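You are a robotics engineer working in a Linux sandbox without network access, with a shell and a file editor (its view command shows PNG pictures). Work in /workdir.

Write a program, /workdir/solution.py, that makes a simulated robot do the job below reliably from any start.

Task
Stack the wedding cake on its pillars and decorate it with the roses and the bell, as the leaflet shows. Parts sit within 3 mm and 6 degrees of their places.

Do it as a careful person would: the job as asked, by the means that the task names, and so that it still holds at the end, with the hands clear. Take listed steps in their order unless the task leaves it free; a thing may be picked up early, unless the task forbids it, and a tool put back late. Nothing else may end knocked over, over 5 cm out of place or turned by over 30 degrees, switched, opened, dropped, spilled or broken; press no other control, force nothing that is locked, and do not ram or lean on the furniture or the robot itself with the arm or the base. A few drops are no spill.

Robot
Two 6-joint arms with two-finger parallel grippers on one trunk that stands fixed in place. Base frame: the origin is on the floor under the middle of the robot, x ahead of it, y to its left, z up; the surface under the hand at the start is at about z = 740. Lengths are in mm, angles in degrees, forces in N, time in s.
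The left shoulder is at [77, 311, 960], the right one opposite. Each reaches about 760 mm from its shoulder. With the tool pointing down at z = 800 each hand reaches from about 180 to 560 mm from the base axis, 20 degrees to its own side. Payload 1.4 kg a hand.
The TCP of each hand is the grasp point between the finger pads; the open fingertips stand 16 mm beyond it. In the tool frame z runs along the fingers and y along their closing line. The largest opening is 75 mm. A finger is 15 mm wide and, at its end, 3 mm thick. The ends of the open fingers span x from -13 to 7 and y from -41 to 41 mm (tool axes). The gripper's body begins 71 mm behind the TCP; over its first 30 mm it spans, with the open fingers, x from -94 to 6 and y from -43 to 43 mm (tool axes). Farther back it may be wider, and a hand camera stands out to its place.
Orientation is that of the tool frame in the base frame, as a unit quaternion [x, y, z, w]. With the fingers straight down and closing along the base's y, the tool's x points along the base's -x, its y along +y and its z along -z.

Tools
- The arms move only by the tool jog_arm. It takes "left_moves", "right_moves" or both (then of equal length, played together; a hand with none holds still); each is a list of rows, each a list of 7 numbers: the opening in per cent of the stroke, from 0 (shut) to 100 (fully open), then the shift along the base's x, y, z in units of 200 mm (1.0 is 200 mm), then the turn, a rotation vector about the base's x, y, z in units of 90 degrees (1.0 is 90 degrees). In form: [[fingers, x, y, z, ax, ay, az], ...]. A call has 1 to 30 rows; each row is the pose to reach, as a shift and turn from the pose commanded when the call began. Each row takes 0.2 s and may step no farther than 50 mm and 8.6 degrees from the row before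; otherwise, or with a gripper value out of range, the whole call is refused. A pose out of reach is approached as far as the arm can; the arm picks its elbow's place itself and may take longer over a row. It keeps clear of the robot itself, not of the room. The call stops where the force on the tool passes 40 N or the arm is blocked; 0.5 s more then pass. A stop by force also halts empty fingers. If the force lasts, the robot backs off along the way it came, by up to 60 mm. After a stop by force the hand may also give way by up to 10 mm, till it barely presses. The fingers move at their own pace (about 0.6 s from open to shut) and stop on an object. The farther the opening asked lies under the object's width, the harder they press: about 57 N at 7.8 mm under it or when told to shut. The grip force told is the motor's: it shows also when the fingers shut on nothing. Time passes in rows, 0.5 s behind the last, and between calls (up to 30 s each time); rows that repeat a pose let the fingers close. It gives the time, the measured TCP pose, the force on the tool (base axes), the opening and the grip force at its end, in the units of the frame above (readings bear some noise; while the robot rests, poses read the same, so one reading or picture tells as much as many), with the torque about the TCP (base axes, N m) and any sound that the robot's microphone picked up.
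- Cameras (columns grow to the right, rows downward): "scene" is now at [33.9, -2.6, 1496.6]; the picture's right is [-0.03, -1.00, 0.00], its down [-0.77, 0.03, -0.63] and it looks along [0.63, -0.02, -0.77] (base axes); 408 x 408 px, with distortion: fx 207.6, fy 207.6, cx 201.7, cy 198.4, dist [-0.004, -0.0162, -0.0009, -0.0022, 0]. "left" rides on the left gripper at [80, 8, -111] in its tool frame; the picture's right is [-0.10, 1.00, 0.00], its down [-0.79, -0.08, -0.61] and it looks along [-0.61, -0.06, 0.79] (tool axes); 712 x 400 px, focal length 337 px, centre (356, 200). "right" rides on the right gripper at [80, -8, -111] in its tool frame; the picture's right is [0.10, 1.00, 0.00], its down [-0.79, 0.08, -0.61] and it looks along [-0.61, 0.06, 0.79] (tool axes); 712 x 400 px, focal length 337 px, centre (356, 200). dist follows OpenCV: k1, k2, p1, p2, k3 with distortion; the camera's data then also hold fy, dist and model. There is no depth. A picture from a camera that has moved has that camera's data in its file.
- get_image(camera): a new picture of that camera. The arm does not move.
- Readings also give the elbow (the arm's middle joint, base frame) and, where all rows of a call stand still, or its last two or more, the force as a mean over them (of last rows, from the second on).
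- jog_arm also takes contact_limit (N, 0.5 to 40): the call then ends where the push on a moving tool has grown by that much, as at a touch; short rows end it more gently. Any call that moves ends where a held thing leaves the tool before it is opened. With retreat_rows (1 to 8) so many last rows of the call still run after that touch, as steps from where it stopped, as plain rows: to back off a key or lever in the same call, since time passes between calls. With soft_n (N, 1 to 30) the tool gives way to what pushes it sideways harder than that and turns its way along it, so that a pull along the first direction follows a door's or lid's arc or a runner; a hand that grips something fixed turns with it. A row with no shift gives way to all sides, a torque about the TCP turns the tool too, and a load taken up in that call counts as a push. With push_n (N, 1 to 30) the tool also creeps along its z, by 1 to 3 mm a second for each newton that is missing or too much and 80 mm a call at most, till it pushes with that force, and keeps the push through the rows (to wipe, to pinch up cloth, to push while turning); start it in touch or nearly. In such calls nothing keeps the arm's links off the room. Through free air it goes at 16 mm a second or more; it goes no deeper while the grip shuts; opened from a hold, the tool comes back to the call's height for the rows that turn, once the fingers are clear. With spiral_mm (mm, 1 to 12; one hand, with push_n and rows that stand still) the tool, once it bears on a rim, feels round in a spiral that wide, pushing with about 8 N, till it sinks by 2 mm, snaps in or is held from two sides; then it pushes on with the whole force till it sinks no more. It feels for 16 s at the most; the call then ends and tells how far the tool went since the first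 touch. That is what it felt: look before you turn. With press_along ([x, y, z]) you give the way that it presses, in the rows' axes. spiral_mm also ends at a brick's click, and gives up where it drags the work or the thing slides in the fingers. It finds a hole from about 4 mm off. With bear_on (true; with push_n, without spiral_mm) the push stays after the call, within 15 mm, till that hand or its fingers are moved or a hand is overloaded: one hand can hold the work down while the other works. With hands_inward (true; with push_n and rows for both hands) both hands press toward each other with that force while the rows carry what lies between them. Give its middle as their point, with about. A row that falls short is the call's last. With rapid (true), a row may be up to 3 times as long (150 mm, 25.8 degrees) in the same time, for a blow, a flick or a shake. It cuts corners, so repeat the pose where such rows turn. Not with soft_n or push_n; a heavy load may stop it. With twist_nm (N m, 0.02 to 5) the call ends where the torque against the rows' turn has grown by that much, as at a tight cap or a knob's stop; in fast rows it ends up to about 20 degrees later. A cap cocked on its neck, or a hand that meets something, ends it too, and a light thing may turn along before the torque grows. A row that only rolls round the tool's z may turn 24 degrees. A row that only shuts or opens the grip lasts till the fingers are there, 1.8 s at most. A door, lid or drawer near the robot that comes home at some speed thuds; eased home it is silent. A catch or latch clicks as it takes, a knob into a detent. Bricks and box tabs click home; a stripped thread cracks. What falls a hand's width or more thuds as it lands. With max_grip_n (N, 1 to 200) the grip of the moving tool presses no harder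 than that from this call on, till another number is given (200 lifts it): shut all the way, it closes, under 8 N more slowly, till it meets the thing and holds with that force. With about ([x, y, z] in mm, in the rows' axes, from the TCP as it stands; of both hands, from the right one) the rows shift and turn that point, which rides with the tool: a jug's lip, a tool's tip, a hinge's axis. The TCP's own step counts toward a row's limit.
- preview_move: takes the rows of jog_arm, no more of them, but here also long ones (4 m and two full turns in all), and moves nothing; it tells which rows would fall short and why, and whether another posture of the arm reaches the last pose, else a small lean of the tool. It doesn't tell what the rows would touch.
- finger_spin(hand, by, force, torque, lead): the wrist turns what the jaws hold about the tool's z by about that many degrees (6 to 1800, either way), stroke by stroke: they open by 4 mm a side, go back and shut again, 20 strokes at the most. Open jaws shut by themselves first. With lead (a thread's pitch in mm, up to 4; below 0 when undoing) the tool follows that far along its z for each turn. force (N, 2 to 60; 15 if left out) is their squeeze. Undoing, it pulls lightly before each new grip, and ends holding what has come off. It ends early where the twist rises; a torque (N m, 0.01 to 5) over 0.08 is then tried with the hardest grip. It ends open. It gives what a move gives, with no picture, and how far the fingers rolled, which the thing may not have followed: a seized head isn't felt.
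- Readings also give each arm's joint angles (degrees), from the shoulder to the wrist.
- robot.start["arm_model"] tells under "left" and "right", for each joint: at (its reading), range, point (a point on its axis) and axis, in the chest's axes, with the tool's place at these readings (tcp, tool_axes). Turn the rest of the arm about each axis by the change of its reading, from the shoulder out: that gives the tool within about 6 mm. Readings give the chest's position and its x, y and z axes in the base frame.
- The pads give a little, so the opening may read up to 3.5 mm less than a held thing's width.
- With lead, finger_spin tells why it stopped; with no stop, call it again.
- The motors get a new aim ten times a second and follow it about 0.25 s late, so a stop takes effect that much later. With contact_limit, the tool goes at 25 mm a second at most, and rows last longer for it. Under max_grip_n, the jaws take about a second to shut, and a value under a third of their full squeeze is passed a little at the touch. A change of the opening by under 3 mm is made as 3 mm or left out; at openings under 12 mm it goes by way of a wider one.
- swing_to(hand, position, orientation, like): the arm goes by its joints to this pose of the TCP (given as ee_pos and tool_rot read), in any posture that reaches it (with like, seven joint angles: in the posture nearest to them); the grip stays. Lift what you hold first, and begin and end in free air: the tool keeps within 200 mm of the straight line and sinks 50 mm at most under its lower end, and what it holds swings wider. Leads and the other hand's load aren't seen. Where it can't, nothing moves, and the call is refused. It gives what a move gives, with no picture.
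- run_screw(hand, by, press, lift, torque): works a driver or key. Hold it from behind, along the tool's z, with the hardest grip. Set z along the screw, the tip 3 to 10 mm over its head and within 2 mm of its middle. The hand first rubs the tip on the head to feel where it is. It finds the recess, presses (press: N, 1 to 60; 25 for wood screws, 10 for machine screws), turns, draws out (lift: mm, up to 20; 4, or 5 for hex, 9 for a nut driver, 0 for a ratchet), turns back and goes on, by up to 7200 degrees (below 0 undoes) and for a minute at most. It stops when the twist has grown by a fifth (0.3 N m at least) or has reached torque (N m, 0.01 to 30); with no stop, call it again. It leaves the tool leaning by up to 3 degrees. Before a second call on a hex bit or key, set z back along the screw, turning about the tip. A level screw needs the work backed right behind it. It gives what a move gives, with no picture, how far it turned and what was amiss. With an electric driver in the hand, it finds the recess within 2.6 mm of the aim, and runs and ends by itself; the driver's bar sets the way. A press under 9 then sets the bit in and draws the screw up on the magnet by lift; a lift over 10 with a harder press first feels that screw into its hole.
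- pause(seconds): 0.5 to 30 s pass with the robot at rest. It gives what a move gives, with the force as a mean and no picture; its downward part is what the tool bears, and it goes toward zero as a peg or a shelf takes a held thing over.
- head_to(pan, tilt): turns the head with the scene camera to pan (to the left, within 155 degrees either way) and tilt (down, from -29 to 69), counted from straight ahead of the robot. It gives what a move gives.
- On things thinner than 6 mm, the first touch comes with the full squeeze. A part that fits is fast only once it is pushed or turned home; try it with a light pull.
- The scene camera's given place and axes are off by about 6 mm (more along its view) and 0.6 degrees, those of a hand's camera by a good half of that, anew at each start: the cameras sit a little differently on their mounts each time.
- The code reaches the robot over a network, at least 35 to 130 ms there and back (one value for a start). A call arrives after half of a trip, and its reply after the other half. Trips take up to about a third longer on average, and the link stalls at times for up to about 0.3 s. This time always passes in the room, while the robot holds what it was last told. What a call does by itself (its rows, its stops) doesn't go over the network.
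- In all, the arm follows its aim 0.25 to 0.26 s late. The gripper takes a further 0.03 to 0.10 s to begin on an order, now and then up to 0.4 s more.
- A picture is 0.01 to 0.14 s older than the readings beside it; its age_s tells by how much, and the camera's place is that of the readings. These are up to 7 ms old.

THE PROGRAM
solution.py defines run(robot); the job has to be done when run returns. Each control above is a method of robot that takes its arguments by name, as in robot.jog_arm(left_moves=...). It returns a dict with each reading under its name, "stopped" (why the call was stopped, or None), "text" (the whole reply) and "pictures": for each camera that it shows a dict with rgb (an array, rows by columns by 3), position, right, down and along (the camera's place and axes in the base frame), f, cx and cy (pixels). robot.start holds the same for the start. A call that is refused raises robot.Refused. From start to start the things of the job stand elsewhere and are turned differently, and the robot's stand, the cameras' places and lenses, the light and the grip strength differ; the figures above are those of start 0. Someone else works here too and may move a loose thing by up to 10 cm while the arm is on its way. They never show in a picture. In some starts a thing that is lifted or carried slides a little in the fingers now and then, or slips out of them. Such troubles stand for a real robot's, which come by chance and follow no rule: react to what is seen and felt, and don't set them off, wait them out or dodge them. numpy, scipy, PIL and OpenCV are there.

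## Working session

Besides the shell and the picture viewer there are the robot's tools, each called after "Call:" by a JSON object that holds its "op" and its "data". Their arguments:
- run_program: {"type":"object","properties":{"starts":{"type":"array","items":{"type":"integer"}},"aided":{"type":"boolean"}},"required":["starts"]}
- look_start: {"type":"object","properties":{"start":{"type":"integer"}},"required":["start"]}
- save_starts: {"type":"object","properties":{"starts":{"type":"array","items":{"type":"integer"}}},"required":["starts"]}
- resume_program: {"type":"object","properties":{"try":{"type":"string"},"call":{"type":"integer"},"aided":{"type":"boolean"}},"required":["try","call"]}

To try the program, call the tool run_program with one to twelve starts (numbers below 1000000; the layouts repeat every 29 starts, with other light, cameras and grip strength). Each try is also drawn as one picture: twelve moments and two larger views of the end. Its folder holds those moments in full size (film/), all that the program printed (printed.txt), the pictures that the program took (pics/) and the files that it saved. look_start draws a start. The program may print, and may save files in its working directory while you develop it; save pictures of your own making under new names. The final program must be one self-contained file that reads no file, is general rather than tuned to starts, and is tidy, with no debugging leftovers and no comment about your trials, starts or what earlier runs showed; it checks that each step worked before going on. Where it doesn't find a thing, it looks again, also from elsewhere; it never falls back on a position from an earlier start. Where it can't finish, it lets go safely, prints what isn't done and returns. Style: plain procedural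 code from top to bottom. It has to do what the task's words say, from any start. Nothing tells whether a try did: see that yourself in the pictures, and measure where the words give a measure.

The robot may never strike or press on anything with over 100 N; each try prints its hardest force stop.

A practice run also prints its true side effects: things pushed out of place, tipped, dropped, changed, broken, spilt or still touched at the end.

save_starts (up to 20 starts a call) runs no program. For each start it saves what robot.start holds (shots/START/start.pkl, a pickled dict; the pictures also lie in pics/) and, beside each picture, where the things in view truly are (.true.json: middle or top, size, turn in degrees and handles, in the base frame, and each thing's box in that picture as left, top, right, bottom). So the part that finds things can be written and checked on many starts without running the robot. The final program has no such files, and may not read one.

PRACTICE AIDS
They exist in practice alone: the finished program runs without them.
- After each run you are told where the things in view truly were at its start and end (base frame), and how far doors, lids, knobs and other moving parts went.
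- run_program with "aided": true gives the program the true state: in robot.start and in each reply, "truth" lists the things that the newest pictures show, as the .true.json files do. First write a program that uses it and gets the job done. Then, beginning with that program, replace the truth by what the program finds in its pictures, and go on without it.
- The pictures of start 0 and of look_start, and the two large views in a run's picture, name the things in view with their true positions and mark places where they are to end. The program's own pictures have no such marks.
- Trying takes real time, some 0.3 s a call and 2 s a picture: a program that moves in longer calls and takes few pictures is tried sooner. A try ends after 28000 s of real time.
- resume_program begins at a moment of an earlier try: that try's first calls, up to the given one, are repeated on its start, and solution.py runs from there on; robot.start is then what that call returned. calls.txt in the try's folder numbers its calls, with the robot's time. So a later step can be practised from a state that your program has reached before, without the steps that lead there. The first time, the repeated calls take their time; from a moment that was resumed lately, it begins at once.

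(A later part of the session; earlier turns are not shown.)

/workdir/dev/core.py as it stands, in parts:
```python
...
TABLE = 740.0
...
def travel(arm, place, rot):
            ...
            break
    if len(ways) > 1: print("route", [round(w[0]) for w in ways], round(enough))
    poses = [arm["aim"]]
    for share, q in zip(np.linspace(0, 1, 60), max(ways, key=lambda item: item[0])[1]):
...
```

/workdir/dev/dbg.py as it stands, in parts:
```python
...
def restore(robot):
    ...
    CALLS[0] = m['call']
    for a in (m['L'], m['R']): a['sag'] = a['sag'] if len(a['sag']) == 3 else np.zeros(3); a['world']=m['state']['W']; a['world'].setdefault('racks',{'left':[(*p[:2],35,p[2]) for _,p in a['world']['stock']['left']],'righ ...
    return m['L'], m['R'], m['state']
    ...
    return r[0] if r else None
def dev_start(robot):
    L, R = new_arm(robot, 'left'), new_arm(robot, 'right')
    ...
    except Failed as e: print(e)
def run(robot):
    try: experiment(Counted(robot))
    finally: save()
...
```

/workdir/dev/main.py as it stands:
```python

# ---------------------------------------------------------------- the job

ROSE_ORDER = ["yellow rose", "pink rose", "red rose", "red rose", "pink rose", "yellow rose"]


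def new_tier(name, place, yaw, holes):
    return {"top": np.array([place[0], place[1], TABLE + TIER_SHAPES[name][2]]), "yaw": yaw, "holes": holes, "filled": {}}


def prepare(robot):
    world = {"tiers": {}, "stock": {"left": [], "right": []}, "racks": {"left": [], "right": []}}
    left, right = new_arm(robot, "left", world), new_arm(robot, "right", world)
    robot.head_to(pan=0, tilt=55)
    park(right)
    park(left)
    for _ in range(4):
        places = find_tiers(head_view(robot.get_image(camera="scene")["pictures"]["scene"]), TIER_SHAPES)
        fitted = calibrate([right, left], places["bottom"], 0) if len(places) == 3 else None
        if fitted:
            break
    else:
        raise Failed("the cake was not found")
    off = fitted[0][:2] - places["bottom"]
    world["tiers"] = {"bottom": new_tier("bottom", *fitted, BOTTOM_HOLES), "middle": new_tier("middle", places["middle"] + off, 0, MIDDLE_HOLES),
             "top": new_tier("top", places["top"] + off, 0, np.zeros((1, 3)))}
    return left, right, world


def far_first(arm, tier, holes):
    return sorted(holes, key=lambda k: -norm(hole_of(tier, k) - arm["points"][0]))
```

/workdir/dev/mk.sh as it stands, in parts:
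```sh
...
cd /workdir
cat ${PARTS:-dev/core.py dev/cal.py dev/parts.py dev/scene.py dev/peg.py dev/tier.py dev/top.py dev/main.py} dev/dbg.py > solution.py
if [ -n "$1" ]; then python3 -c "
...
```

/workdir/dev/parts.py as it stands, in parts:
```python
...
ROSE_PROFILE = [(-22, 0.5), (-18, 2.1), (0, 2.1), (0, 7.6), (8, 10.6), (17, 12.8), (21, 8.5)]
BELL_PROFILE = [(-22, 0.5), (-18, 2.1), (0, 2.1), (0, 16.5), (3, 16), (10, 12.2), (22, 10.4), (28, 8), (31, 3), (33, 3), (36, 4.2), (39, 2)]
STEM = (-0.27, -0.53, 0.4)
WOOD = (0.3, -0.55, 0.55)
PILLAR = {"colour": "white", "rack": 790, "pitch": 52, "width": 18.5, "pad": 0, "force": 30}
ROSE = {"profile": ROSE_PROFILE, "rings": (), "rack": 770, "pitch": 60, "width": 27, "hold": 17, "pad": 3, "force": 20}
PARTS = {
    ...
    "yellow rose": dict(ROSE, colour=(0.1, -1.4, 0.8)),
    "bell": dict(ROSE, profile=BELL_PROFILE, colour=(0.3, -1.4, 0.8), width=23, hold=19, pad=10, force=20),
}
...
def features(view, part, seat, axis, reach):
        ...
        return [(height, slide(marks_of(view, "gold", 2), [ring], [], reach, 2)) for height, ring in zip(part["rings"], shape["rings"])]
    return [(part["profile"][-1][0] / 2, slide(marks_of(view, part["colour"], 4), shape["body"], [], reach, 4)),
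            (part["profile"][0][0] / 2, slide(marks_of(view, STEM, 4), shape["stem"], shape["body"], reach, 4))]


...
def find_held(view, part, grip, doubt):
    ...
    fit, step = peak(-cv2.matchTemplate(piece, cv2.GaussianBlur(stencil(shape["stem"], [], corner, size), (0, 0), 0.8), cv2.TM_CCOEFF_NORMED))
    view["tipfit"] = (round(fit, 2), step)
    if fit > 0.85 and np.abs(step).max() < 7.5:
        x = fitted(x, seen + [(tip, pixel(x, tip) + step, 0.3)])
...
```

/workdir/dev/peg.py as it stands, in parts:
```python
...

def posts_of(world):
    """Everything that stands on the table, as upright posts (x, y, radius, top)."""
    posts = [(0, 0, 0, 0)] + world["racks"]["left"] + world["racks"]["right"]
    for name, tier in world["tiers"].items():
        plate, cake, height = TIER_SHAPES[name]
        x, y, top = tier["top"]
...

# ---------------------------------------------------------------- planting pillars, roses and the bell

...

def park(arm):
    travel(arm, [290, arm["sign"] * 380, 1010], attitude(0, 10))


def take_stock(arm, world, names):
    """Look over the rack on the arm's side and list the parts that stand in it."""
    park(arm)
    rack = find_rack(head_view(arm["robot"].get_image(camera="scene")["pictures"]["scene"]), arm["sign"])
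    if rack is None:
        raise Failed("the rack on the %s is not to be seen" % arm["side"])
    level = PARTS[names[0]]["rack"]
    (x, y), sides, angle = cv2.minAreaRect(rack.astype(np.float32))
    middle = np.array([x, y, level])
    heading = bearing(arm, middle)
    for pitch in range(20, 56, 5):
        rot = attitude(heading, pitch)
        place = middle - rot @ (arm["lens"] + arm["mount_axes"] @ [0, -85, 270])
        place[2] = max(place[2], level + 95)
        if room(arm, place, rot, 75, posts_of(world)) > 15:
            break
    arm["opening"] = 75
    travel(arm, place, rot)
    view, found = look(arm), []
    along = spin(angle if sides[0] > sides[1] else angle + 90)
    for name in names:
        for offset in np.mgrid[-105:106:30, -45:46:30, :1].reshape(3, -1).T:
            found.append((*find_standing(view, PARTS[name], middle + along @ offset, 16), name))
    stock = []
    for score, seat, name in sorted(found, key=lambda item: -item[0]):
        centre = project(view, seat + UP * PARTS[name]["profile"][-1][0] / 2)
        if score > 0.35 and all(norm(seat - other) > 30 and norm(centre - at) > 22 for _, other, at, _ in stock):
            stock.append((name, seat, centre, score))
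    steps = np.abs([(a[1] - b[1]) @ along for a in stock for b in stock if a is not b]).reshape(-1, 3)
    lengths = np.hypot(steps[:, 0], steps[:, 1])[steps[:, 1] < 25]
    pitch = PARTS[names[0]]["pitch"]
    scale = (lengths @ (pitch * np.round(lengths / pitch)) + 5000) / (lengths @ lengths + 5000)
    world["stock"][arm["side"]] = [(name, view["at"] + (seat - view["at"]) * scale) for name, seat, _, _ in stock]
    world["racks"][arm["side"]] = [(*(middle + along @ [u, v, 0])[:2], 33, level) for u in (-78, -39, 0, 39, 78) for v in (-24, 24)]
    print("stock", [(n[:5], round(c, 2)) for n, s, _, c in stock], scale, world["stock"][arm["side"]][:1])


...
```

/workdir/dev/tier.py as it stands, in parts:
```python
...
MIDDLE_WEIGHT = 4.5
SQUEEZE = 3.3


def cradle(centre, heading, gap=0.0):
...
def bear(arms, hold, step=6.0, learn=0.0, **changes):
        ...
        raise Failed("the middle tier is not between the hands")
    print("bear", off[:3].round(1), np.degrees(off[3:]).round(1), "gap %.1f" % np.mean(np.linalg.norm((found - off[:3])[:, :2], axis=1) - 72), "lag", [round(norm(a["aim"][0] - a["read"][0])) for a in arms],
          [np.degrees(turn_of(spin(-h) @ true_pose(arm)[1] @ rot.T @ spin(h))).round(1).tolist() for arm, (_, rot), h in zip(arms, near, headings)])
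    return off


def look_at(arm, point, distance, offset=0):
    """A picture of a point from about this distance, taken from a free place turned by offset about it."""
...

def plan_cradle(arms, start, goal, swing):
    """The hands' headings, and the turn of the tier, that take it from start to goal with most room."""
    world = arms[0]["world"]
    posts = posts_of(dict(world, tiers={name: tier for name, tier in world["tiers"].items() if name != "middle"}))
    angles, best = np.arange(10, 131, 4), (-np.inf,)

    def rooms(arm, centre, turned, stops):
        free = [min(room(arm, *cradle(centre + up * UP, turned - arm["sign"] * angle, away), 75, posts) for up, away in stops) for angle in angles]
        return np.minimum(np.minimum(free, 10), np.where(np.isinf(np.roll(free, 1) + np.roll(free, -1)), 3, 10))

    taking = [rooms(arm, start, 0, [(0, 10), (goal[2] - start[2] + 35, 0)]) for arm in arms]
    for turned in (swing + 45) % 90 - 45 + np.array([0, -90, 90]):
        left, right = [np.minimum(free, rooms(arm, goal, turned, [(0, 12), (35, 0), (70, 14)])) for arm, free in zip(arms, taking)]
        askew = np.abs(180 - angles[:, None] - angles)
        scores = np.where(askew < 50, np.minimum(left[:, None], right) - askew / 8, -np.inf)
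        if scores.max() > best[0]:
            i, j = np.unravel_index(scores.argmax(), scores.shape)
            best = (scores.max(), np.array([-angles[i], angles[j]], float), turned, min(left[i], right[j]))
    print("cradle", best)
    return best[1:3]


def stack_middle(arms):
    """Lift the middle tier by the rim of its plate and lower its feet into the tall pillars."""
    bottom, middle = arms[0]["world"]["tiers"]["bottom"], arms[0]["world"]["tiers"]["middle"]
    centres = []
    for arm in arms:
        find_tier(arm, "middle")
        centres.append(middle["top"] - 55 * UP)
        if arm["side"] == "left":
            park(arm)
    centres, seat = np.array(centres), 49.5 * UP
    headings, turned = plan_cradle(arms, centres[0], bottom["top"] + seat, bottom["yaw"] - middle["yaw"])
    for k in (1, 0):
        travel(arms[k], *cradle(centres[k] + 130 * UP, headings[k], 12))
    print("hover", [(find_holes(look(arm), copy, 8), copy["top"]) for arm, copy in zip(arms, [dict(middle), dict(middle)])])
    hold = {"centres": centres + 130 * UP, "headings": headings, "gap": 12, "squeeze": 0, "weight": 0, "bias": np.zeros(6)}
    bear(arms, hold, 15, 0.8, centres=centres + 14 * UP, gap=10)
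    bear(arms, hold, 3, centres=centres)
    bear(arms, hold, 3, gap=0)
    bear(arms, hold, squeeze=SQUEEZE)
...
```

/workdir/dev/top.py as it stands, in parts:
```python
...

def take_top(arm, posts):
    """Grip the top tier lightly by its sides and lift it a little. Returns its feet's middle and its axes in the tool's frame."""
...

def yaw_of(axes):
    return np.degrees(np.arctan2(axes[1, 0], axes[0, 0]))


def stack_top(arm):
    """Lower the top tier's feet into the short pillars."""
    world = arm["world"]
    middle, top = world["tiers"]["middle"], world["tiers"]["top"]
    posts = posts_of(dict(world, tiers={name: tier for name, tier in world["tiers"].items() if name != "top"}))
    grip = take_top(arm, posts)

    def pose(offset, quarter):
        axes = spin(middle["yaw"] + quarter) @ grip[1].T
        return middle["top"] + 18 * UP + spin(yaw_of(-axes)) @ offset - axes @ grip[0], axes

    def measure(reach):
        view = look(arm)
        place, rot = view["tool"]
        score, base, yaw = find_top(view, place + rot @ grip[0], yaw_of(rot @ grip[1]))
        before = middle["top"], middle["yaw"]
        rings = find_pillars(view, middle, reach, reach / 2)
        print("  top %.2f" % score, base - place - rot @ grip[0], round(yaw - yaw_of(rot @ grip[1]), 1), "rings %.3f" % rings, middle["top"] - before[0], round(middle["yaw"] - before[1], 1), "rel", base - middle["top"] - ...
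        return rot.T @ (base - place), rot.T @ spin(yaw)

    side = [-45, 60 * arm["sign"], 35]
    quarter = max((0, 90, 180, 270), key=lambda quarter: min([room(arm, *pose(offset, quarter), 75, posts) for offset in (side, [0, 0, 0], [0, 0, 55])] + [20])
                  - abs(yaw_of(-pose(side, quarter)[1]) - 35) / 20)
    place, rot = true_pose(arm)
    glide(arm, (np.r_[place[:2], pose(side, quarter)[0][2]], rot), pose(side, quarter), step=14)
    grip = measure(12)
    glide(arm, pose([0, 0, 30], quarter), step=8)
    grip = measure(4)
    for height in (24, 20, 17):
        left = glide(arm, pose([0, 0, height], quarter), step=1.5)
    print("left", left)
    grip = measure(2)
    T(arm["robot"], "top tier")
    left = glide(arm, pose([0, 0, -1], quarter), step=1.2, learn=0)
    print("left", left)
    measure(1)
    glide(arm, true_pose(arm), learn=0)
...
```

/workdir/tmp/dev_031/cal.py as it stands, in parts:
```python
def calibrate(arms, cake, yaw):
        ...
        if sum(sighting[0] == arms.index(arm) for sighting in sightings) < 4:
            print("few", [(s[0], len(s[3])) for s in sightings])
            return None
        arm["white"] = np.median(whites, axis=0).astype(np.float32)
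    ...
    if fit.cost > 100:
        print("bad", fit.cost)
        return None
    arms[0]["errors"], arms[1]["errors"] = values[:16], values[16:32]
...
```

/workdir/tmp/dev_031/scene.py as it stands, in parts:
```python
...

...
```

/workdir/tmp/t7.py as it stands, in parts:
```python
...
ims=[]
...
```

View /workdir/tmp/m.png

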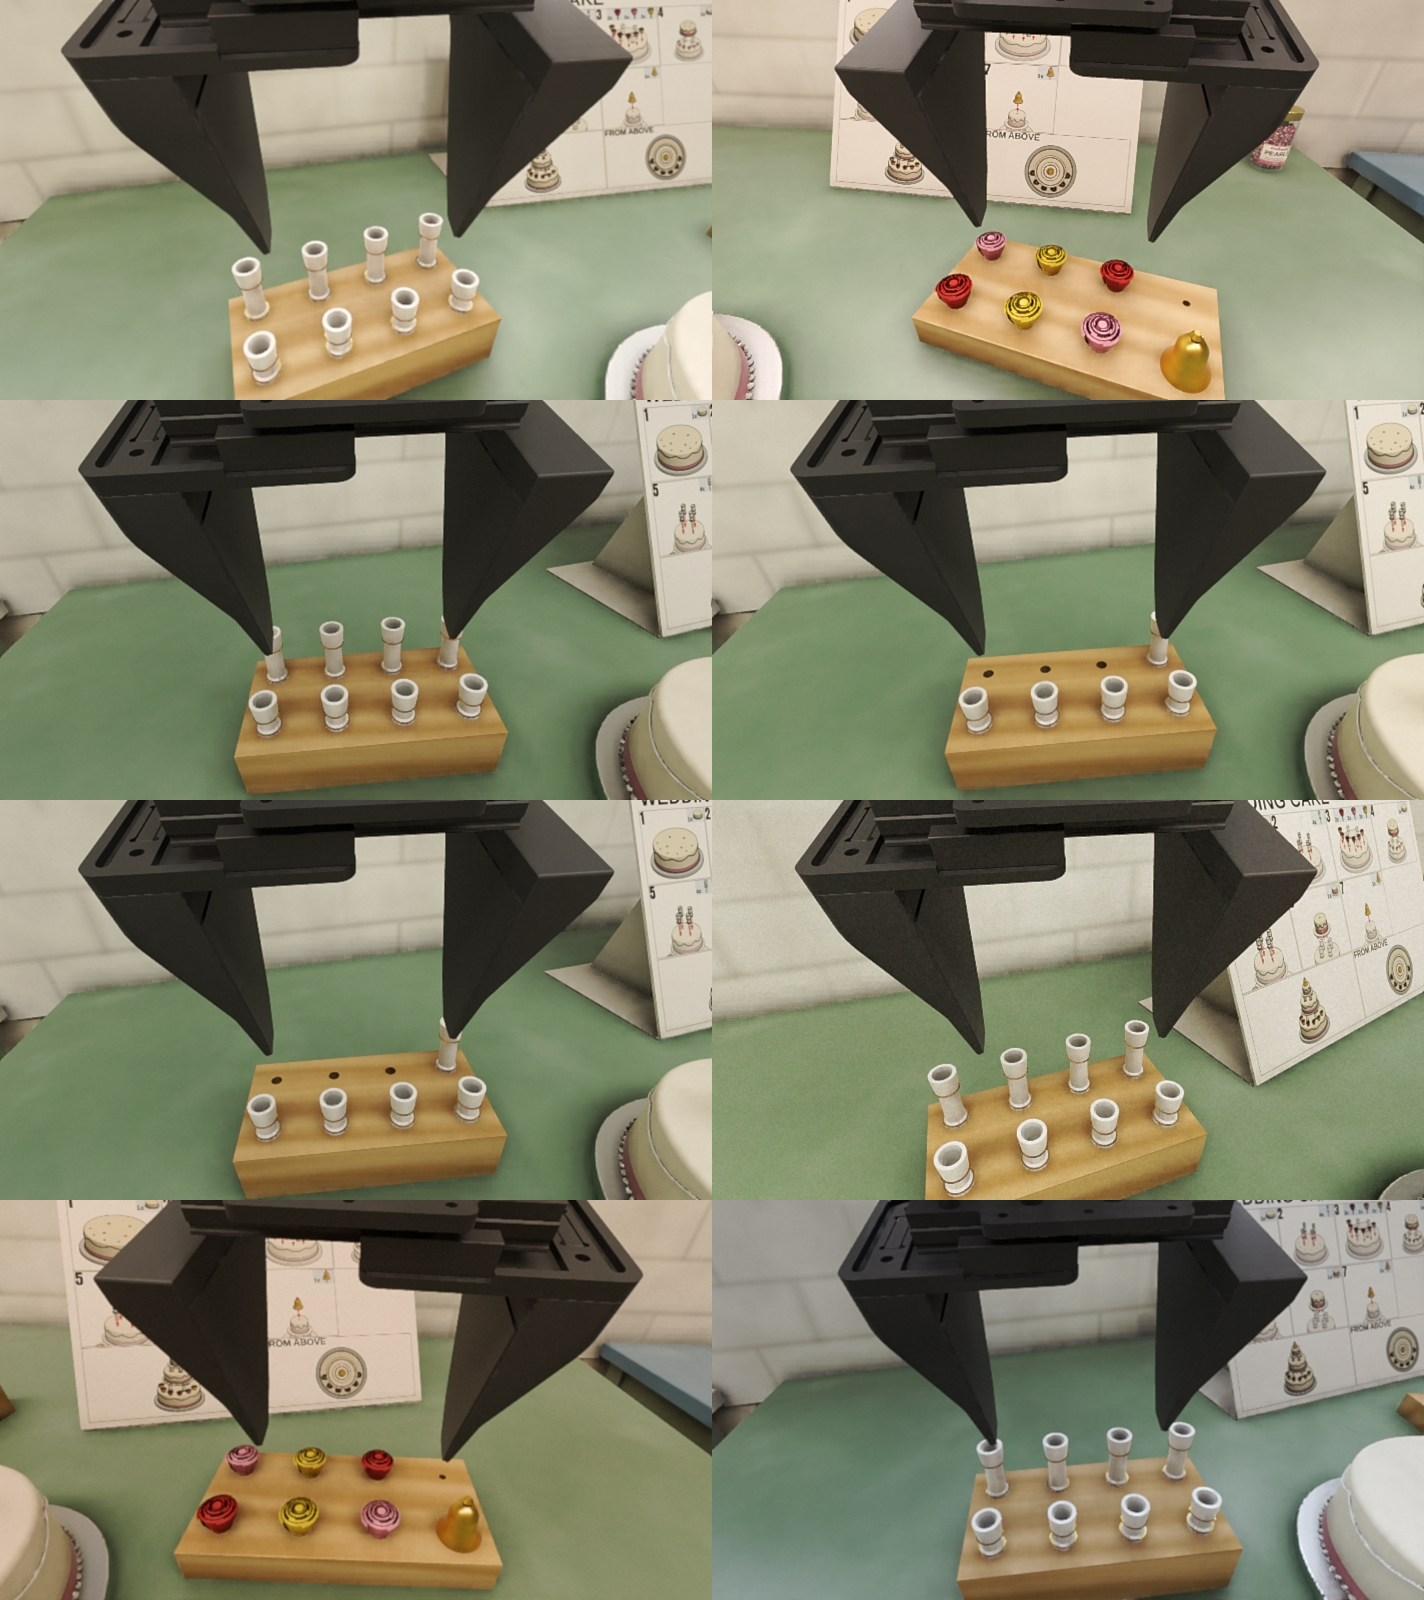

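```bash
cd /workdir; cp -r dev tmp/dev_043; python3 - <<'E'
import re
def sub(f,a,b,n=1):
    s=open(f).read(); assert s.count(a)>=1,(f,a); assert n!=1 or s.count(a)==1,(f,a,s.count(a)); open(f,'w').write(s.replace(a,b))
# core
sub('dev/core.py','''    if len(ways) > 1: print("route", [round(w[0]) for w in ways], round(enough))\n''','''    if max(w[0] for w in ways) < min(enough, 8): print("route", [round(w[0]) for w in ways], round(enough))  #D\n''')
# cal
sub('dev/cal.py','''            print("few", [(s[0], len(s[3])) for s in sightings])\n''','''            print("few", [(s[0], len(s[3])) for s in sightings])  #D\n''')
sub('dev/cal.py','''        print("bad", fit.cost)\n''','''        print("bad", fit.cost)  #D\n''')
sub('dev/cal.py','''values[16:32], arms[1]["lens"])\n''','''values[16:32], arms[1]["lens"])  #D\n''')
# parts
sub('dev/parts.py','(0, 16.5), (3, 16), (10, 12.2)','(0, 17), (3, 16), (10, 12.2)')
sub('dev/parts.py','''PILLAR = {"colour": "white", "rack": 790, "pitch": 52, "width": 18.5, "pad": 0, "force": 30}
ROSE = {"profile": ROSE_PROFILE, "rings": (), "rack": 770, "pitch": 60, "width": 27, "hold": 17, "pad": 3, "force": 20}''',
'''PILLAR = {"colour": "white", "rack": 790, "spacing": 52, "width": 18.5, "pad": 0, "pitch": 6, "force": 30}
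ROSE = {"profile": ROSE_PROFILE, "rings": (), "stem": GREEN, "rack": 770, "spacing": 60, "width": 27, "hold": 17, "pad": 3, "pitch": 6, "force": 20}''')
sub('dev/parts.py','STEM = (','GREEN = (')
sub('dev/parts.py','colour=(0.3, -1.4, 0.8), width=23, hold=19, pad=10, force=20)','colour=(0.3, -1.4, 0.8), stem=None, width=23, hold=19, pad=10, pitch=33)')
sub('dev/parts.py','''    return [(part["profile"][-1][0] / 2, slide(marks_of(view, part["colour"], 4), shape["body"], [], reach, 4)),
            (part["profile"][0][0] / 2, slide(marks_of(view, STEM, 4), shape["stem"], shape["body"], reach, 4))]
''','''    found = [(part["profile"][-1][0] / 2, slide(marks_of(view, part["colour"], 4), shape["body"], [], reach, 4))]
    if part["stem"]:
        found.append((part["profile"][0][0] / 2, slide(marks_of(view, part["stem"], 4), shape["stem"], shape["body"], reach, 4)))
    return found
''')
sub('dev/parts.py','''    view["tipfit"] = (round(fit, 2), step)\n''','''    view["tipfit"] = (round(fit, 2), step)  #D\n''')
# scene
sub('dev/scene.py','''def head_view(picture):
    """The head's picture, freed of distortion and balanced on the white of the cake."""
''','''def head_view(robot):
    """A picture from the head, freed of distortion and balanced on the white of the cake."""
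    picture = robot.get_image(camera="scene")["pictures"]["scene"]
''')
s=open('dev/peg.py').read()
head=s[:s.index('# ---------------------------------------------------------------- planting pillars')]
head=head.replace('''def posts_of(world):
    """Everything that stands on the table, as upright posts (x, y, radius, top)."""''','''def posts_of(world, without=None):
    """Everything that stands on the table, but for one tier, as upright posts (x, y, radius, top)."""''').replace('''    for name, tier in world["tiers"].items():
        plate''','''    for name in set(world["tiers"]) - {without}:
        tier = world["tiers"][name]
        plate''')
body='''def park(arm):
    travel(arm, [290, arm["sign"] * 380, 1010], attitude(0, 10))


# ---------------------------------------------------------------- finding tiers and parts with the hands' cameras

def find_holes(view, tier, reach, swing=8):
    """Fit a tier's place and yaw to the empty holes that a picture shows. Returns those holes' numbers."""
    empty = np.array([k for k in range(len(tier["holes"])) if k not in tier["filled"]], int)
    spots = dark_spots(view)
    seen, which = match(on_level(view, spots, tier["top"][2]), tier["holes"][empty], tier["top"], tier["yaw"], reach, swing)

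    def misfit(x):
        holes = tier["holes"][empty[which]] @ spin(tier["yaw"] + x[3]).T + tier["top"] + x[:3]
        return np.r_[(project(view, holes) - spots[seen]).ravel() / 0.4, x / [reach, reach, 1.5, swing / 8]]

    if len(seen) < (1 if reach < 25 else min(3, len(tier["holes"]))):
        return []
    x = least_squares(misfit, np.zeros(4)).x
    tier["top"], tier["yaw"] = tier["top"] + x[:3], tier["yaw"] + x[3]
    return empty[which].tolist()


def find_pillars(view, tier, spans, least=0.04):
    """Fit a tier's place and yaw, within spans, to the gold rings of the pillars on it. Returns whether they show."""
    rings = np.vstack([arc(view, hole_of(tier, k) + height * UP, 9.9, 80, 9) for k, name in tier["filled"].items() for height in PARTS[name]["rings"]])
    score, change = search(view, [(np.minimum(marks_of(view, "gold", 2), 0.2), rings)], tier["top"], spans)
    print("  rings %.3f" % score, change)  #D
    if score > least:
        tier["top"], tier["yaw"] = tier["top"] + change[:3], tier["yaw"] + change[3]
    return score > least


def look_at(arm, point, distance, offset=0):
    """A picture of a point from about this distance, taken from a free place turned by offset about it."""
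    choices, arm["opening"] = [], 75
    for pitch in range(10, 56, 5):
        rot = attitude(bearing(arm, point) + offset, pitch)
        place = point - rot @ (arm["lens"] + arm["mount_axes"] @ [0, -0.31 * distance, distance])
        place[2] = max(place[2], point[2] + 60 + max(0, distance - 200) / 2)
        choices.append((min(room(arm, place, rot, 75, posts_of(arm["world"])), 15) - abs(pitch - distance / 15) / 100, place, rot))
    travel(arm, *max(choices, key=lambda choice: choice[0])[1:])
    return look(arm)


def survey(robot, world):
    """Find anew from the head the tiers that stand on the table; those on the bottom tier go with it."""
    standing = [name for name, tier in world["tiers"].items() if tier["top"][2] < BOTTOM_TOP + 30]
    places = find_tiers(head_view(robot), standing)
    print("survey", places)  #D
    for name, tier in world["tiers"].items():
        place = places.get(name if name in standing else "bottom")
        if place is not None:
            tier["top"] = np.r_[place + world["head error"], tier["top"][2]]


def find_tier(arm, tier):
    """Look at a tier's top from near by and fit its place and yaw."""
    for offset in (0, 0, 25 * arm["sign"], -25 * arm["sign"]):
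        for distance, reach, swing in ((200, 45, 46), (170, 10, 8)):
            view = look_at(arm, tier["top"], distance, offset)
            if len(tier["filled"]) <= max(len(tier["holes"]) - 3, 0):
                seen = find_holes(view, tier, reach, swing)
            else:
                seen = find_pillars(view, tier, [reach / 2, reach / 2, 4, swing / 2])
            print("find", tier["name"], seen, tier["top"], round(tier["yaw"], 1))  #D
            if not seen:
                break
        else:
            return
        park(arm)
        survey(arm["robot"], arm["world"])
    raise Failed("the %s tier is not to be seen" % tier["name"])


def take_stock(arm, level, offset):
    """Look over the rack on the arm's side, from a place turned by offset about it, and list the parts that stand in it."""
    world, names = arm["world"], [name for name in PARTS if PARTS[name]["rack"] == level]
    park(arm)
    rack = find_rack(head_view(arm["robot"]), arm["sign"])
    if rack is None:
        arm["robot"].head_to(pan=20 * arm["sign"], tilt=50)
        return
    (x, y), sides, angle = cv2.minAreaRect(rack.astype(np.float32))
    middle, along = np.array([x, y, level]), spin(angle if sides[0] > sides[1] else angle + 90)
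    world["racks"][arm["side"]] = [(*(middle + along @ [u, v, 0])[:2], 33, level) for u in (-78, -39, 0, 39, 78) for v in (-24, 24)]
    view = look_at(arm, middle, 270, offset)
    set_fingers(arm, 0, rows=4, max_grip_n=200)
    view["rgb"] = np.maximum(view["rgb"], look(arm)["rgb"])
    found = [(*find_standing(view, PARTS[name], middle + along @ shift, 16), name)
             for name in names for shift in np.mgrid[-105:106:30, -45:46:30, :1].reshape(3, -1).T]
    stock = []
    for score, seat, name in sorted(found, key=lambda item: -item[0]):
        centre = project(view, seat + UP * PARTS[name]["profile"][-1][0] / 2)
        if score > 0.35 and all(norm(seat - other) > 30 and norm(centre - at) > 22 for _, other, at in stock):
            stock.append((name, seat, centre))
            print("  stock", name, "%.2f" % score, seat.round())  #D
    steps = np.abs([(a[1] - b[1]) @ along for a in stock for b in stock if a is not b]).reshape(-1, 3)
    lengths, spacing = np.hypot(steps[:, 0], steps[:, 1])[steps[:, 1] < 25], PARTS[names[0]]["spacing"]
    scale = (lengths @ (spacing * np.round(lengths / spacing)) + 5000) / (lengths @ lengths + 5000)
    world["stock"][arm["side"]] = [(name, view["at"] + (seat - view["at"]) * scale) for name, seat, _ in stock]


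# ---------------------------------------------------------------- planting pillars, roses and the bell

def hover_height(tier):
    return 14 + max([PARTS[name]["profile"][-1][0] for name in tier["filled"].values()] + [20])


def planting_attitude(arm, part, hold, pitch, tier, k):
    lift = hover_height(tier) - part["profile"][0][0]
    return best_attitude(arm, hole_of(tier, k), hold, part["pad"], pitch, part["width"] + 10, posts_of(arm["world"]), [(-8, lift + 6), (25, lift)])


def plan_planting(arm, name, seat, tier, k):
    """The height and the pitch at which to grip a part, and the tool's axes for taking and for planting it."""
    part, best = PARTS[name], (-np.inf,)
    stem, top = -part["profile"][0][0], part["profile"][-1][0]
    others = [post for post in posts_of(arm["world"]) if norm(post[:2] - seat[:2]) > 1]
    for pitch in range(part["pitch"], 58, 3):
        rot = attitude(0, pitch)
        camera = {"at": rot @ (arm["lens"] - part["pad"] * UP), "axes": rot @ arm["mount_axes"], "f": 337, "middle": np.array([356, 200])}
        hold = next((hold for hold in range(part["hold"], 18, -2) if project(camera, -(hold + stem) * UP)[1] > 26), min(part["hold"], 19))
        taking = best_attitude(arm, seat, hold, part["pad"], pitch, part["width"] + 22, others, [(-6, stem + 16), (40, stem + top + 14)])
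        if taking[0] < 0:
            continue
        planting = planting_attitude(arm, part, hold, pitch, tier, k)
        free = min(taking[0], planting[0])
        if free > best[0] + 0.5:
            best = (free, hold, pitch, taking[1], planting[1])
        if free > 3:
            break
    if best[0] < 0:
        raise Failed("there is no way to bring the %s to its place" % name)
    print("plan", name, k, "room %.1f hold %d pitch %d" % best[:3], [round(np.degrees(np.arctan2(-r[0, 1], r[1, 1]))) for r in best[3:]])  #D
    return best[1:]


def holding(arm, part):
    return abs(arm["width"] - part["width"]) < 6


def release(arm, opening):
    glide(arm, true_pose(arm), learn=0)
    set_fingers(arm, opening, rows=4)
    arm["load"] = np.zeros((0, 4))


def take(arm, part, seat, hold, rot):
    """Draw a part out of its rack. Returns its seat and axis in the tool's frame, or None."""
    stem, top = -part["profile"][0][0], part["profile"][-1][0]
    back = -np.cross(rot[:, 1], UP)

    def pose(offset):
        return seat + hold * UP - part["pad"] * rot[:, 2] + offset, rot

    above = (top - hold + 30) * UP
    arm["opening"] = part["width"] + 22
    travel(arm, *pose(above + 25 * UP + 45 * back))
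    for offset, reach in ((above + 35 * back, 18), (above - 12 * UP + 8 * back, 8)):
        glide(arm, pose(offset), step=20)
        score, seat = find_standing(look(arm), part, seat, reach)
        print("  stand %.2f" % score, seat)  #D
        if score < 0.22:
            glide(arm, pose(above + 25 * UP + 45 * back), step=20)
            return None
    glide(arm, pose(above - 16 * UP), pose(0), step=5, learn=0)
    set_fingers(arm, 0, rows=7, max_grip_n=part["force"])
    place, axes = true_pose(arm)
    grip = (axes.T @ (seat - place) * [1, 0, 1], axes.T @ UP)
    if holding(arm, part):
        arm["load"] = np.array([(*(grip[0] + height * grip[1]), radius) for height, radius in part["profile"]])
        glide(arm, (place + (stem + 12) * UP, axes), (place + (stem + top + 12) * UP + 42 * back, axes), learn=0)
    print("  took", arm["width"], grip[0])  #D
    if holding(arm, part):
        return grip
    release(arm, part["width"] + 22)
    glide(arm, pose(above + 25 * UP), step=20)
    return None


def plant(arm, part, grip, tier, k, rot):
    """Bring the held part's tip into a hole, lower it and let go. Returns whether it went in."""
    stem, top = -part["profile"][0][0], part["profile"][-1][0]

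    def pose(offset):
        axes = turn(np.cross(rot @ grip[1], UP)) @ rot
        return hole_of(tier, k) + offset - axes @ (grip[0] - stem * grip[1]), axes

    def tip():
        place, axes = true_pose(arm)
        return place + axes @ (grip[0] - stem * grip[1]) - hole_of(tier, k)

    sight = grip[0] - stem * grip[1] - arm["lens"]
    ray = rot @ sight / norm(sight)
    ahead, aside = np.cross(rot[:, 1], UP), rot[:, 1]
    high, low = hover_height(tier), 0.05 * norm(sight) / norm(ray[:2])
    travel(arm, *pose(ray / ray[2] * high + 20 * arm["sign"] * rot[:, 1]))
    for attempt, (short, beside) in enumerate([(1, 0), (1, 0), (1, 0), (2.2, 0), (1, 0.8), (1, -0.8), (0, 0), (2.2, 0.8), (2.2, -0.8)]):
        view = look(arm)
        score, grip = find_held(view, part, grip, 3 if part["rings"] and attempt < 2 else 0.3)
        seen = find_holes(view, tier, 8) or attempt == 0 and find_holes(view, tier, 20)
        print("  held %.2f" % score, grip[0], grip[1] * 57.3, view["tipfit"], "holes", seen, hole_of(tier, k), arm["width"])  #D
        if not holding(arm, part) or score < 0.12 or not seen:
            break
        aim = beside * aside - short * ahead
        if attempt == 0:
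            glide(arm, pose(aim + high * UP), step=15)
        else:
            for height in np.linspace(low, 4, 4)[1:]:
                left = glide(arm, pose(aim + height * UP), step=0.7)
            glide(arm, pose(aim - 5.5 * UP), step=0.7, learn=0)
            if tip()[2] < -2.5:
                glide(arm, pose(tip() * [1, 1, 0] - 14 * UP), step=2, learn=0)
            touch = tip()
            print("  start", left, "touch", touch @ np.c_[ahead, aside, UP])  #D
            if touch[2] < -8:
                rest = glide(arm, pose(touch * [1, 1, 0] - (stem - 1) * UP), step=4, learn=0)
                print("  rest", rest)  #D
                release(arm, part["width"] + 10)
                place, axes = true_pose(arm)
                lift = max(high, top + 14) + 16 - (place[2] - tier["top"][2])
                glide(arm, (place + lift * UP, axes), (place + (lift + 10) * UP + 20 * ray / ray[2] * [1, 1, 0], axes), step=15)
                return True
            grip = (grip[0] - sight / norm(sight) * np.clip(touch[2] + 1.5, -3, 3) / ray[2], grip[1])
            glide(arm, pose(aim + (low + 8) * UP), learn=0)
        glide(arm, pose(aim + low * UP), step=4)
    place, axes = true_pose(arm)
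    glide(arm, (place + max(high - tip()[2], 1) * UP, axes), learn=0)
    return False


def decorate(arm, helper, name, tier, k):
    """Take a part from its rack and plant it in a tier's hole. The helper looks for the tier if it has gone astray."""
    part, stock = PARTS[name], arm["world"]["stock"]
    for offset in (0, 0, 0, 20, -20):
        if name not in [other for other, _ in stock[arm["side"]]]:
            take_stock(arm, part["rack"], offset)
        seats = [seat for other, seat in stock[arm["side"]] if other == name]
        if seats:
            seat = max(seats, key=lambda seat: norm(seat - arm["points"][0]))
            hold, pitch, taking, planting = plan_planting(arm, name, seat, tier, k)
            grip = take(arm, part, seat, hold, taking)
            stock[arm["side"]] = [item for item in stock[arm["side"]] if grip and item[1] is not seat]
            if grip:
                break
    else:
        raise Failed("no %s could be taken" % name)
    for attempt in range(3):
        if planting is not None and plant(arm, part, grip, tier, k, planting):
            break
        if not holding(arm, part) or attempt == 2:
            raise Failed("the %s did not go in" % name)
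        park(arm)
        find_tier(helper, tier)
        park(helper)
        planting = planting_attitude(arm, part, hold, pitch, tier, k)[1]
    view = look(arm)
    seen = find_holes(view, tier, 8)
    score, seat = find_standing(view, part, hole_of(tier, k), 8)
    print("  check %.2f" % score, seat - hole_of(tier, k), k in seen)  #D
    if k in seen and score < 0.1:
        raise Failed("the %s does not stand in its hole" % name)
    tier["filled"][k] = name
'''
open('dev/peg.py','w').write(head+body)

s=open('dev/tier.py').read()
s=s[:s.index('def look_at(')]
s=s.replace('''    print("bear", off[:3].round(1), np.degrees(off[3:]).round(1), "gap %.1f" % np.mean(np.linalg.norm((found - off[:3])[:, :2], axis=1) - 72), "lag", [round(norm(a["aim"][0] - a["read"][0])) for a in arms],
          [np.degrees(turn_of(spin(-h) @ true_pose(arm)[1] @ rot.T @ spin(h))).round(1).tolist() for arm, (_, rot), h in zip(arms, near, headings)])
''','''    print("  bear", off[:3].round(1), np.degrees(off[3:]).round(1), "gap %.1f" % np.mean(np.linalg.norm((found - off[:3])[:, :2], axis=1) - 72), "lag", [round(norm(a["aim"][0] - a["read"][0])) for a in arms])  #D
''')
s+='''def plan_cradle(arms, start, goal, swing):
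    """The hands' headings, and the turn of the tier, that take it from start to goal with most room."""
    posts, angles, best = posts_of(arms[0]["world"], "middle"), np.arange(10, 131, 4), (-np.inf,)

    def rooms(arm, centre, turned, stops):
        free = [min(room(arm, *cradle(centre + up * UP, turned - arm["sign"] * angle, away), 75, posts) for up, away in stops) for angle in angles]
        return np.minimum(np.minimum(free, 10), np.where(np.isinf(np.roll(free, 1) + np.roll(free, -1)), 3, 10))

    taking = [rooms(arm, start, 0, [(0, 10), (goal[2] - start[2] + 35, 0)]) for arm in arms]
    for turned in (swing + 45) % 90 - 45 + np.array([0, -90, 90]):
        left, right = [np.minimum(free, rooms(arm, goal, turned, [(0, 12), (35, 0), (70, 14)])) for arm, free in zip(arms, taking)]
        askew = np.abs(180 - angles[:, None] - angles)
        scores = np.where(askew < 50, np.minimum(left[:, None], right) - askew / 8, -np.inf)
        if scores.max() > best[0]:
            i, j = np.unravel_index(scores.argmax(), scores.shape)
            best = (scores.max(), np.array([-angles[i], angles[j]], float), turned, min(left[i], right[j]))
    print("cradle", best)  #D
    if best[0] == -np.inf or best[3] < -3:
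        raise Failed("the hands have no room to take the middle tier")
    return best[1:3]


def seat_middle(arms, hold, bottom):
    """Lower the feet of the middle tier, held over the tall pillars, into their cups. Returns whether they went in."""
    headings = hold["headings"]
    for shift in ([0, 0, 0], [0, 0, 0], [3, 0, 0], [-3, 0, 0], [0, 3, 0], [0, -3, 0]):
        seen = [dict(bottom), dict(bottom)]
        if not any([find_pillars(look(arm), tier, [12, 12, 4, 8]) for arm, tier in zip(arms, seen)]):
            return False
        found = [tier for tier in seen if tier["top"] is not bottom["top"]]
        goal = np.array([tier["top"] for tier in (found[0], found[-1])]) + CRADLE_SEAT + shift
        swing = np.mean([tier["yaw"] for tier in found]) - bottom["yaw"]
        for height, step in ((26, 2), (21, 1), (17, 1)):
            bear(arms, hold, step, 0.7, centres=goal + height * UP, headings=headings + swing)
        if bear(arms, hold, 1.2, centres=goal + 3 * UP)[2] < 4.5:
            bear(arms, hold, 1.5, centres=goal - UP)
            return True
        bear(arms, hold, 3, centres=goal + 32 * UP)
    return False


def stack_middle(arms):
    """Lift the middle tier by the rim of its plate and set it on the tall pillars."""
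    bottom, middle = arms[0]["world"]["tiers"]["bottom"], arms[0]["world"]["tiers"]["middle"]
    for _ in range(3):
        seen = []
        for arm in arms:
            find_tier(arm, middle)
            seen.append(dict(middle))
            if arm is arms[0]:
                park(arm)
        headings, turned = plan_cradle(arms, seen[0]["top"] - 55 * UP, bottom["top"] + CRADLE_SEAT, bottom["yaw"] - middle["yaw"])
        for k in (1, 0):
            travel(arms[k], *cradle(seen[k]["top"] + 75 * UP, headings[k], 12))
        before = [tier["top"] for tier in seen]  #D
        there = all(len(find_holes(look(arm), tier, 12)) >= 3 for arm, tier in zip(arms, seen))
        print("hover", there, [tier["top"] - b for tier, b in zip(seen, before)], [tier["top"] for tier in seen])  #D
        stacked = False
        if there:
            centres = np.array([tier["top"] for tier in seen]) - 55 * UP
            over = np.array([bottom["top"] + CRADLE_SEAT + 32 * UP] * 2)
            raised = np.c_[centres[:, :2], over[:, 2]]
            hold = {"centres": centres + 130 * UP, "headings": headings, "gap": 12, "squeeze": 0, "weight": 0, "bias": np.zeros(6)}
            bear(arms, hold, 15, 0.8, centres=centres + 14 * UP, gap=10)
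            bear(arms, hold, 3, centres=centres)
            bear(arms, hold, 3, gap=0)
            bear(arms, hold, squeeze=SQUEEZE)
            bear(arms, hold, weight=MIDDLE_WEIGHT)
            bear(arms, hold, 3, 0.8, centres=centres + 15 * UP)
            bear(arms, hold, 6, 0.8, centres=raised)
            bear(arms, hold, 6, 0.8, centres=over, headings=headings + turned)
            stacked = seat_middle(arms, hold, bottom)
            if stacked:
                middle["top"], middle["yaw"] = bottom["top"] + 104 * UP, bottom["yaw"]
            else:
                bear(arms, hold, 6, 0.8, centres=raised, headings=headings)
                bear(arms, hold, 6, 0.8, centres=centres + 12 * UP)
                bear(arms, hold, 1.5, centres=centres)
            bear(arms, hold, weight=0)
            bear(arms, hold, squeeze=0)
            bear(arms, hold, 3, gap=12)
            bear(arms, hold, 10, centres=hold["centres"] + 71 * UP, gap=14)
        for arm in arms:
            park(arm)
        if stacked:
            return
        survey(arms[0]["robot"], arms[0]["world"])
        find_tier(arms[1], bottom)
        park(arms[1])
    raise Failed("the middle tier did not go into its pillars")
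'''
s=s.replace('SQUEEZE = 3.3\n','SQUEEZE = 3.3\nCRADLE_SEAT = 49.5 * UP\n')
open('dev/tier.py','w').write(s)

s=open('dev/top.py').read()
s=s[:s.index('def take_top(')]
s+='''def yaw_of(axes):
    return np.degrees(np.arctan2(axes[1, 0], axes[0, 0]))


def take_top(arm, posts):
    """Grip the top tier lightly by its sides and lift it a little. Returns its feet's middle and its axes in the tool's frame, or None."""
    tiers = arm["world"]["tiers"]
    base = tiers["top"]["top"] * [1, 1, 0] + TABLE * UP
    heights = (39, 105, tiers["middle"]["top"][2] - TABLE + 100)
    heading = max(range(-90, 101, 10), key=lambda heading: min(
        [room(arm, base + up * UP, attitude(heading, 42), 75, posts) for up in heights] + [14]) - abs(heading - 45) / 40)
    rot = attitude(heading, 42)
    travel(arm, base + 105 * UP, rot)
    if not find_holes(look(arm), tiers["top"], 10):
        return None
    base[:2] = tiers["top"]["top"][:2]
    glide(arm, (base + 75 * UP, rot), step=8)
    glide(arm, (base + 39 * UP, rot), step=5)
    set_fingers(arm, 0, rows=9, max_grip_n=4.5)
    place, rot = true_pose(arm)
    if abs(arm["width"] - 57) > 5:
        return None
    glide(arm, (place + 20 * UP, rot), step=3)
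    view = look(arm)
    score, seen, yaw = find_top(view, base + view["tool"][0] - place)
    feet = [foot_score(view, seen, yaw + extra) for extra in (0, 45)]
    print("top up", heading, arm["width"], "%.2f" % score, seen - base - view["tool"][0] + place, round(yaw, 1), np.round(feet, 2))  #D
    if score < 0.25:
        glide(arm, (place, rot), step=2)
        return None
    place, rot = view["tool"]
    return rot.T @ (seen - place), rot.T @ spin(yaw + 45 * np.argmax(feet))


def seat_top(arm, grip, middle, posts):
    """Lower the held top tier's feet into the short pillars. Returns whether they went in, and the grip."""
    def pose(offset, quarter):
        axes = spin(middle["yaw"] + quarter) @ grip[1].T
        return middle["top"] + 18 * UP + spin(yaw_of(-axes)) @ offset - axes @ grip[0], axes

    def measure(spans, least):
        view = look(arm)
        place, rot = view["tool"]
        score, base, yaw = find_top(view, place + rot @ grip[0], yaw_of(rot @ grip[1]))
        seen = find_pillars(view, middle, spans, least) and score > 0.2
        print("  top %.2f" % score, base - place - rot @ grip[0], round(yaw - yaw_of(rot @ grip[1]), 1), "rel", base - middle["top"] - 18 * UP, arm["width"])  #D
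        return seen, base[2] - middle["top"][2] - 18, (rot.T @ (base - place), rot.T @ spin(yaw))

    side = [-45, 78 * arm["sign"], 35]
    quarter = max((0, 90, 180, 270), key=lambda quarter: min([room(arm, *pose(offset, quarter), 75, posts) for offset in (side, [0, 0, 0], [0, 0, 55])] + [20])
                  - abs(yaw_of(-pose(side, quarter)[1]) - 35) / 20)
    place, rot = true_pose(arm)
    glide(arm, (np.r_[place[:2], pose(side, quarter)[0][2]], rot), pose(side, quarter), step=14)
    seen, _, grip = measure([12, 12, 4, 6], 0.04)
    if not seen:
        return False, grip
    glide(arm, pose([0, 0, 30], quarter), step=8)
    for x, y in ((0, 0), (0, 0), (3, 0), (-3, 0), (0, 3), (0, -3)):
        glide(arm, pose([x, y, 21], quarter), step=3)
        _, _, grip = measure([4, 4, 0, 2], 0.02)
        for height in (18, 16):
            left = glide(arm, pose([x, y, height], quarter), step=1)
        print("  left", left, glide(arm, pose([x, y, 0], quarter), step=1.2, learn=0), round(yaw_of(-pose(side, quarter)[1])))  #D
        _, above, grip = measure([2, 2, 2, 1], 0.02)
        if above < 5:
            return True, grip
    glide(arm, pose([0, 0, 35], quarter), step=5)
    return False, grip


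def stack_top(arm):
    """Set the top tier on the short pillars; it goes back on the table if they don't take it."""
    middle, top = arm["world"]["tiers"]["middle"], arm["world"]["tiers"]["top"]
    for _ in range(3):
        find_tier(arm, top)
        posts = posts_of(arm["world"], "top")
        grip, stacked = take_top(arm, posts), False
        if grip:
            rot = true_pose(arm)[1]
            stacked, grip = seat_top(arm, grip, middle, posts)
            if not stacked:
                place = np.r_[top["top"][:2], TABLE] - rot @ grip[0]
                glide(arm, (np.r_[place[:2], true_pose(arm)[0][2]], rot), (place + 12 * UP, rot), step=14)
                glide(arm, (place, rot), step=2, learn=0)
        release(arm, 75)
        place, rot = true_pose(arm)
        glide(arm, (place + 55 * UP, rot), step=8)
        if stacked:
            top["top"], top["yaw"] = middle["top"] + 74 * UP, middle["yaw"]
            seen = find_holes(look(arm), top, 8)
            print("hole", seen, top["top"] - middle["top"])  #D
            return
        if grip:
            find_tier(arm, middle)
    raise Failed("the top tier did not go into its pillars")
'''
open('dev/top.py','w').write(s)

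open('dev/main.py','w').write('''

# ---------------------------------------------------------------- the job

ROSE_ORDER = ["yellow rose", "pink rose", "red rose", "red rose", "pink rose", "yellow rose"]


def new_tier(name, place, yaw, holes):
    return {"name": name, "top": np.array([place[0], place[1], TABLE + TIER_SHAPES[name][2]]), "yaw": yaw, "holes": holes, "filled": {}}


def prepare(robot, world, left, right):
    """Find the three tiers, and calibrate both arms on the bottom one while it stands still."""
    for pan, tilt in ((0, 55), (0, 55), (0, 55), (10, 50), (-10, 50)):
        robot.head_to(pan=pan, tilt=tilt)
        park(right)
        park(left)
        places = find_tiers(head_view(robot), TIER_SHAPES)
        print("head", places)  #D
        fitted = calibrate([right, left], places["bottom"], 0) if len(places) == 3 else None
        if fitted and norm(find_tiers(head_view(robot), ["bottom"]).get("bottom", 0) - places["bottom"]) < 4:
            break
    else:
        raise Failed("the cake was not found")
    world["head error"] = fitted[0][:2] - places["bottom"]
    for name, yaw, holes in (("bottom", fitted[1], BOTTOM_HOLES), ("middle", 0, MIDDLE_HOLES), ("top", 0, np.zeros((1, 3)))):
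        world["tiers"][name] = new_tier(name, places[name] + world["head error"], yaw, holes)


def set_pillars(arm, helper, name, tier):
    for k in sorted(range(4), key=lambda k: -norm(hole_of(tier, k) - arm["points"][0])):
        decorate(arm, helper, name, tier, k)
    park(arm)


def run(robot):
    world = {"tiers": {}, "stock": {"left": [], "right": []}, "racks": {"left": [], "right": []}}
    left, right, tiers = new_arm(robot, "left", world), new_arm(robot, "right", world), world["tiers"]
    to_do = ["tall pillars", "roses", "middle tier", "short pillars", "top tier", "bell"]
    try:
        prepare(robot, world, left, right)
        mark("prepared", left, right, W=world)  #D
        set_pillars(left, right, "tall pillar", tiers["bottom"])
        to_do.remove("tall pillars")
        mark("tall", left, right, W=world)  #D
        for k, name in enumerate(ROSE_ORDER, 4):
            decorate(right, left, name, tiers["bottom"], k)
        park(right)
        to_do.remove("roses")
        mark("roses", left, right, W=world)  #D
        stack_middle([left, right])
        to_do.remove("middle tier")
        mark("middle", left, right, W=world)  #D
        set_pillars(left, right, "short pillar", tiers["middle"])
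        to_do.remove("short pillars")
        mark("shorts", left, right, W=world)  #D
        stack_top(right)
        to_do.remove("top tier")
        mark("top", left, right, W=world)  #D
        decorate(right, left, "bell", tiers["top"], 0)
        to_do.remove("bell")
        park(right)
    except (Failed, robot.Refused) as reason:
        print("Stopped, as %s. Not done: %s." % (reason, ", ".join(to_do)))
        mark("stopped", left, right, W=world)  #D
''')
s=open('dev/dbg.py').read()
s=s[:s.index('def dev_start')]+s[s.index('def tr('):]
s=s.replace("def run(robot):\n    try: experiment(Counted(robot))","job = run\ndef experiment(robot): job(robot)\ndef run(robot):\n    try: experiment(Counted(robot))")
i=s.index("    for a in (m['L'], m['R']): a['sag']"); j=s.index('\n',i)
s=s[:i]+"    for n, t in m['state']['W']['tiers'].items(): t['name'] = n\n    m['state']['W'].setdefault('head error', np.zeros(2))\n    for a in (m['L'], m['R']): a['world'] = m['state']['W']"+s[j:]
open('dev/dbg.py','w').write(s)
E
cat > tmp/t8.py <<'E'
exec(open('/workdir/tmp/w.py').read())
import builtins
out=[]
def print(*a,**k): out.append(a)
for n in map(int,sys.argv[1:]):
    W=world_of(n); t=time.time(); res=[]
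    B,M,Tp=[W['tiers'][k] for k in('bottom','middle','top')]
    def do(arm,name,tier,k):
        st=W['stock'][arm['side']]; seat=max([s for o,s in st if o==name],key=lambda s:norm(s-arm['points'][0]))
        try: plan_planting(arm,name,seat,tier,k); res.append(out[-1][3].replace('room ','').replace(' hold ','/').replace(' pitch ','/'))
        except Failed: res.append('FAIL')
        W['stock'][arm['side']]=[i for i in st if i[1] is not seat]; tier['filled'][k]=name
    for k in sorted(range(4), key=lambda k: -norm(hole_of(B, k) - L["points"][0])): do(L,'tall pillar',B,k)
    for k in range(4,10): do(R,'red rose',B,k)
    M['top'],M['yaw']=B['top']+104*UP,B['yaw']
    for k in sorted(range(4), key=lambda k: -norm(hole_of(M, k) - L["points"][0])): do(L,'short pillar',M,k)
    Tp['top']=M['top']+74*UP
    do(R,'bell',Tp,0)
    builtins.print(n,' '.join(res),round(time.time()-t))
E
(python3 tmp/t8.py 0 1 2 3 4 5 6 7 8 9 > tmp/a.txt & python3 tmp/t8.py 10 11 12 13 14 15 16 17 18 19 > tmp/b.txt; wait); cat tmp/a.txt tmp/b.txt
```

```text
Traceback (most recent call last):
  File "/workdir/tmp/t8.py", line 14, in <module>
    for k in range(4,10): do(R,'red rose',B,k)
                          ~~^^^^^^^^^^^^^^^^^^
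  File "/workdir/tmp/t8.py", line 9, in do
    st=W['stock'][arm['side']]; seat=max([s for o,s in st if o==name],key=lambda s:norm(s-arm['points'][0]))
                                     ~~~^^^^^^^^^^^^^^^^^^^^^^^^^^^^^^^^^^^^^^^^^^^^^^^^^^^^^^^^^^^^^^^^^^^^
ValueError: max() iterable argument is empty
Traceback (most recent call last):
  File "/workdir/tmp/t8.py", line 14, in <module>
    for k in range(4,10): do(R,'red rose',B,k)
                          ~~^^^^^^^^^^^^^^^^^^
  File "/workdir/tmp/t8.py", line 9, in do
    st=W['stock'][arm['side']]; seat=max([s for o,s in st if o==name],key=lambda s:norm(s-arm['points'][0]))
                                     ~~~^^^^^^^^^^^^^^^^^^^^^^^^^^^^^^^^^^^^^^^^^^^^^^^^^^^^^^^^^^^^^^^^^^^^
ValueError: max() iterable argument is empty
```

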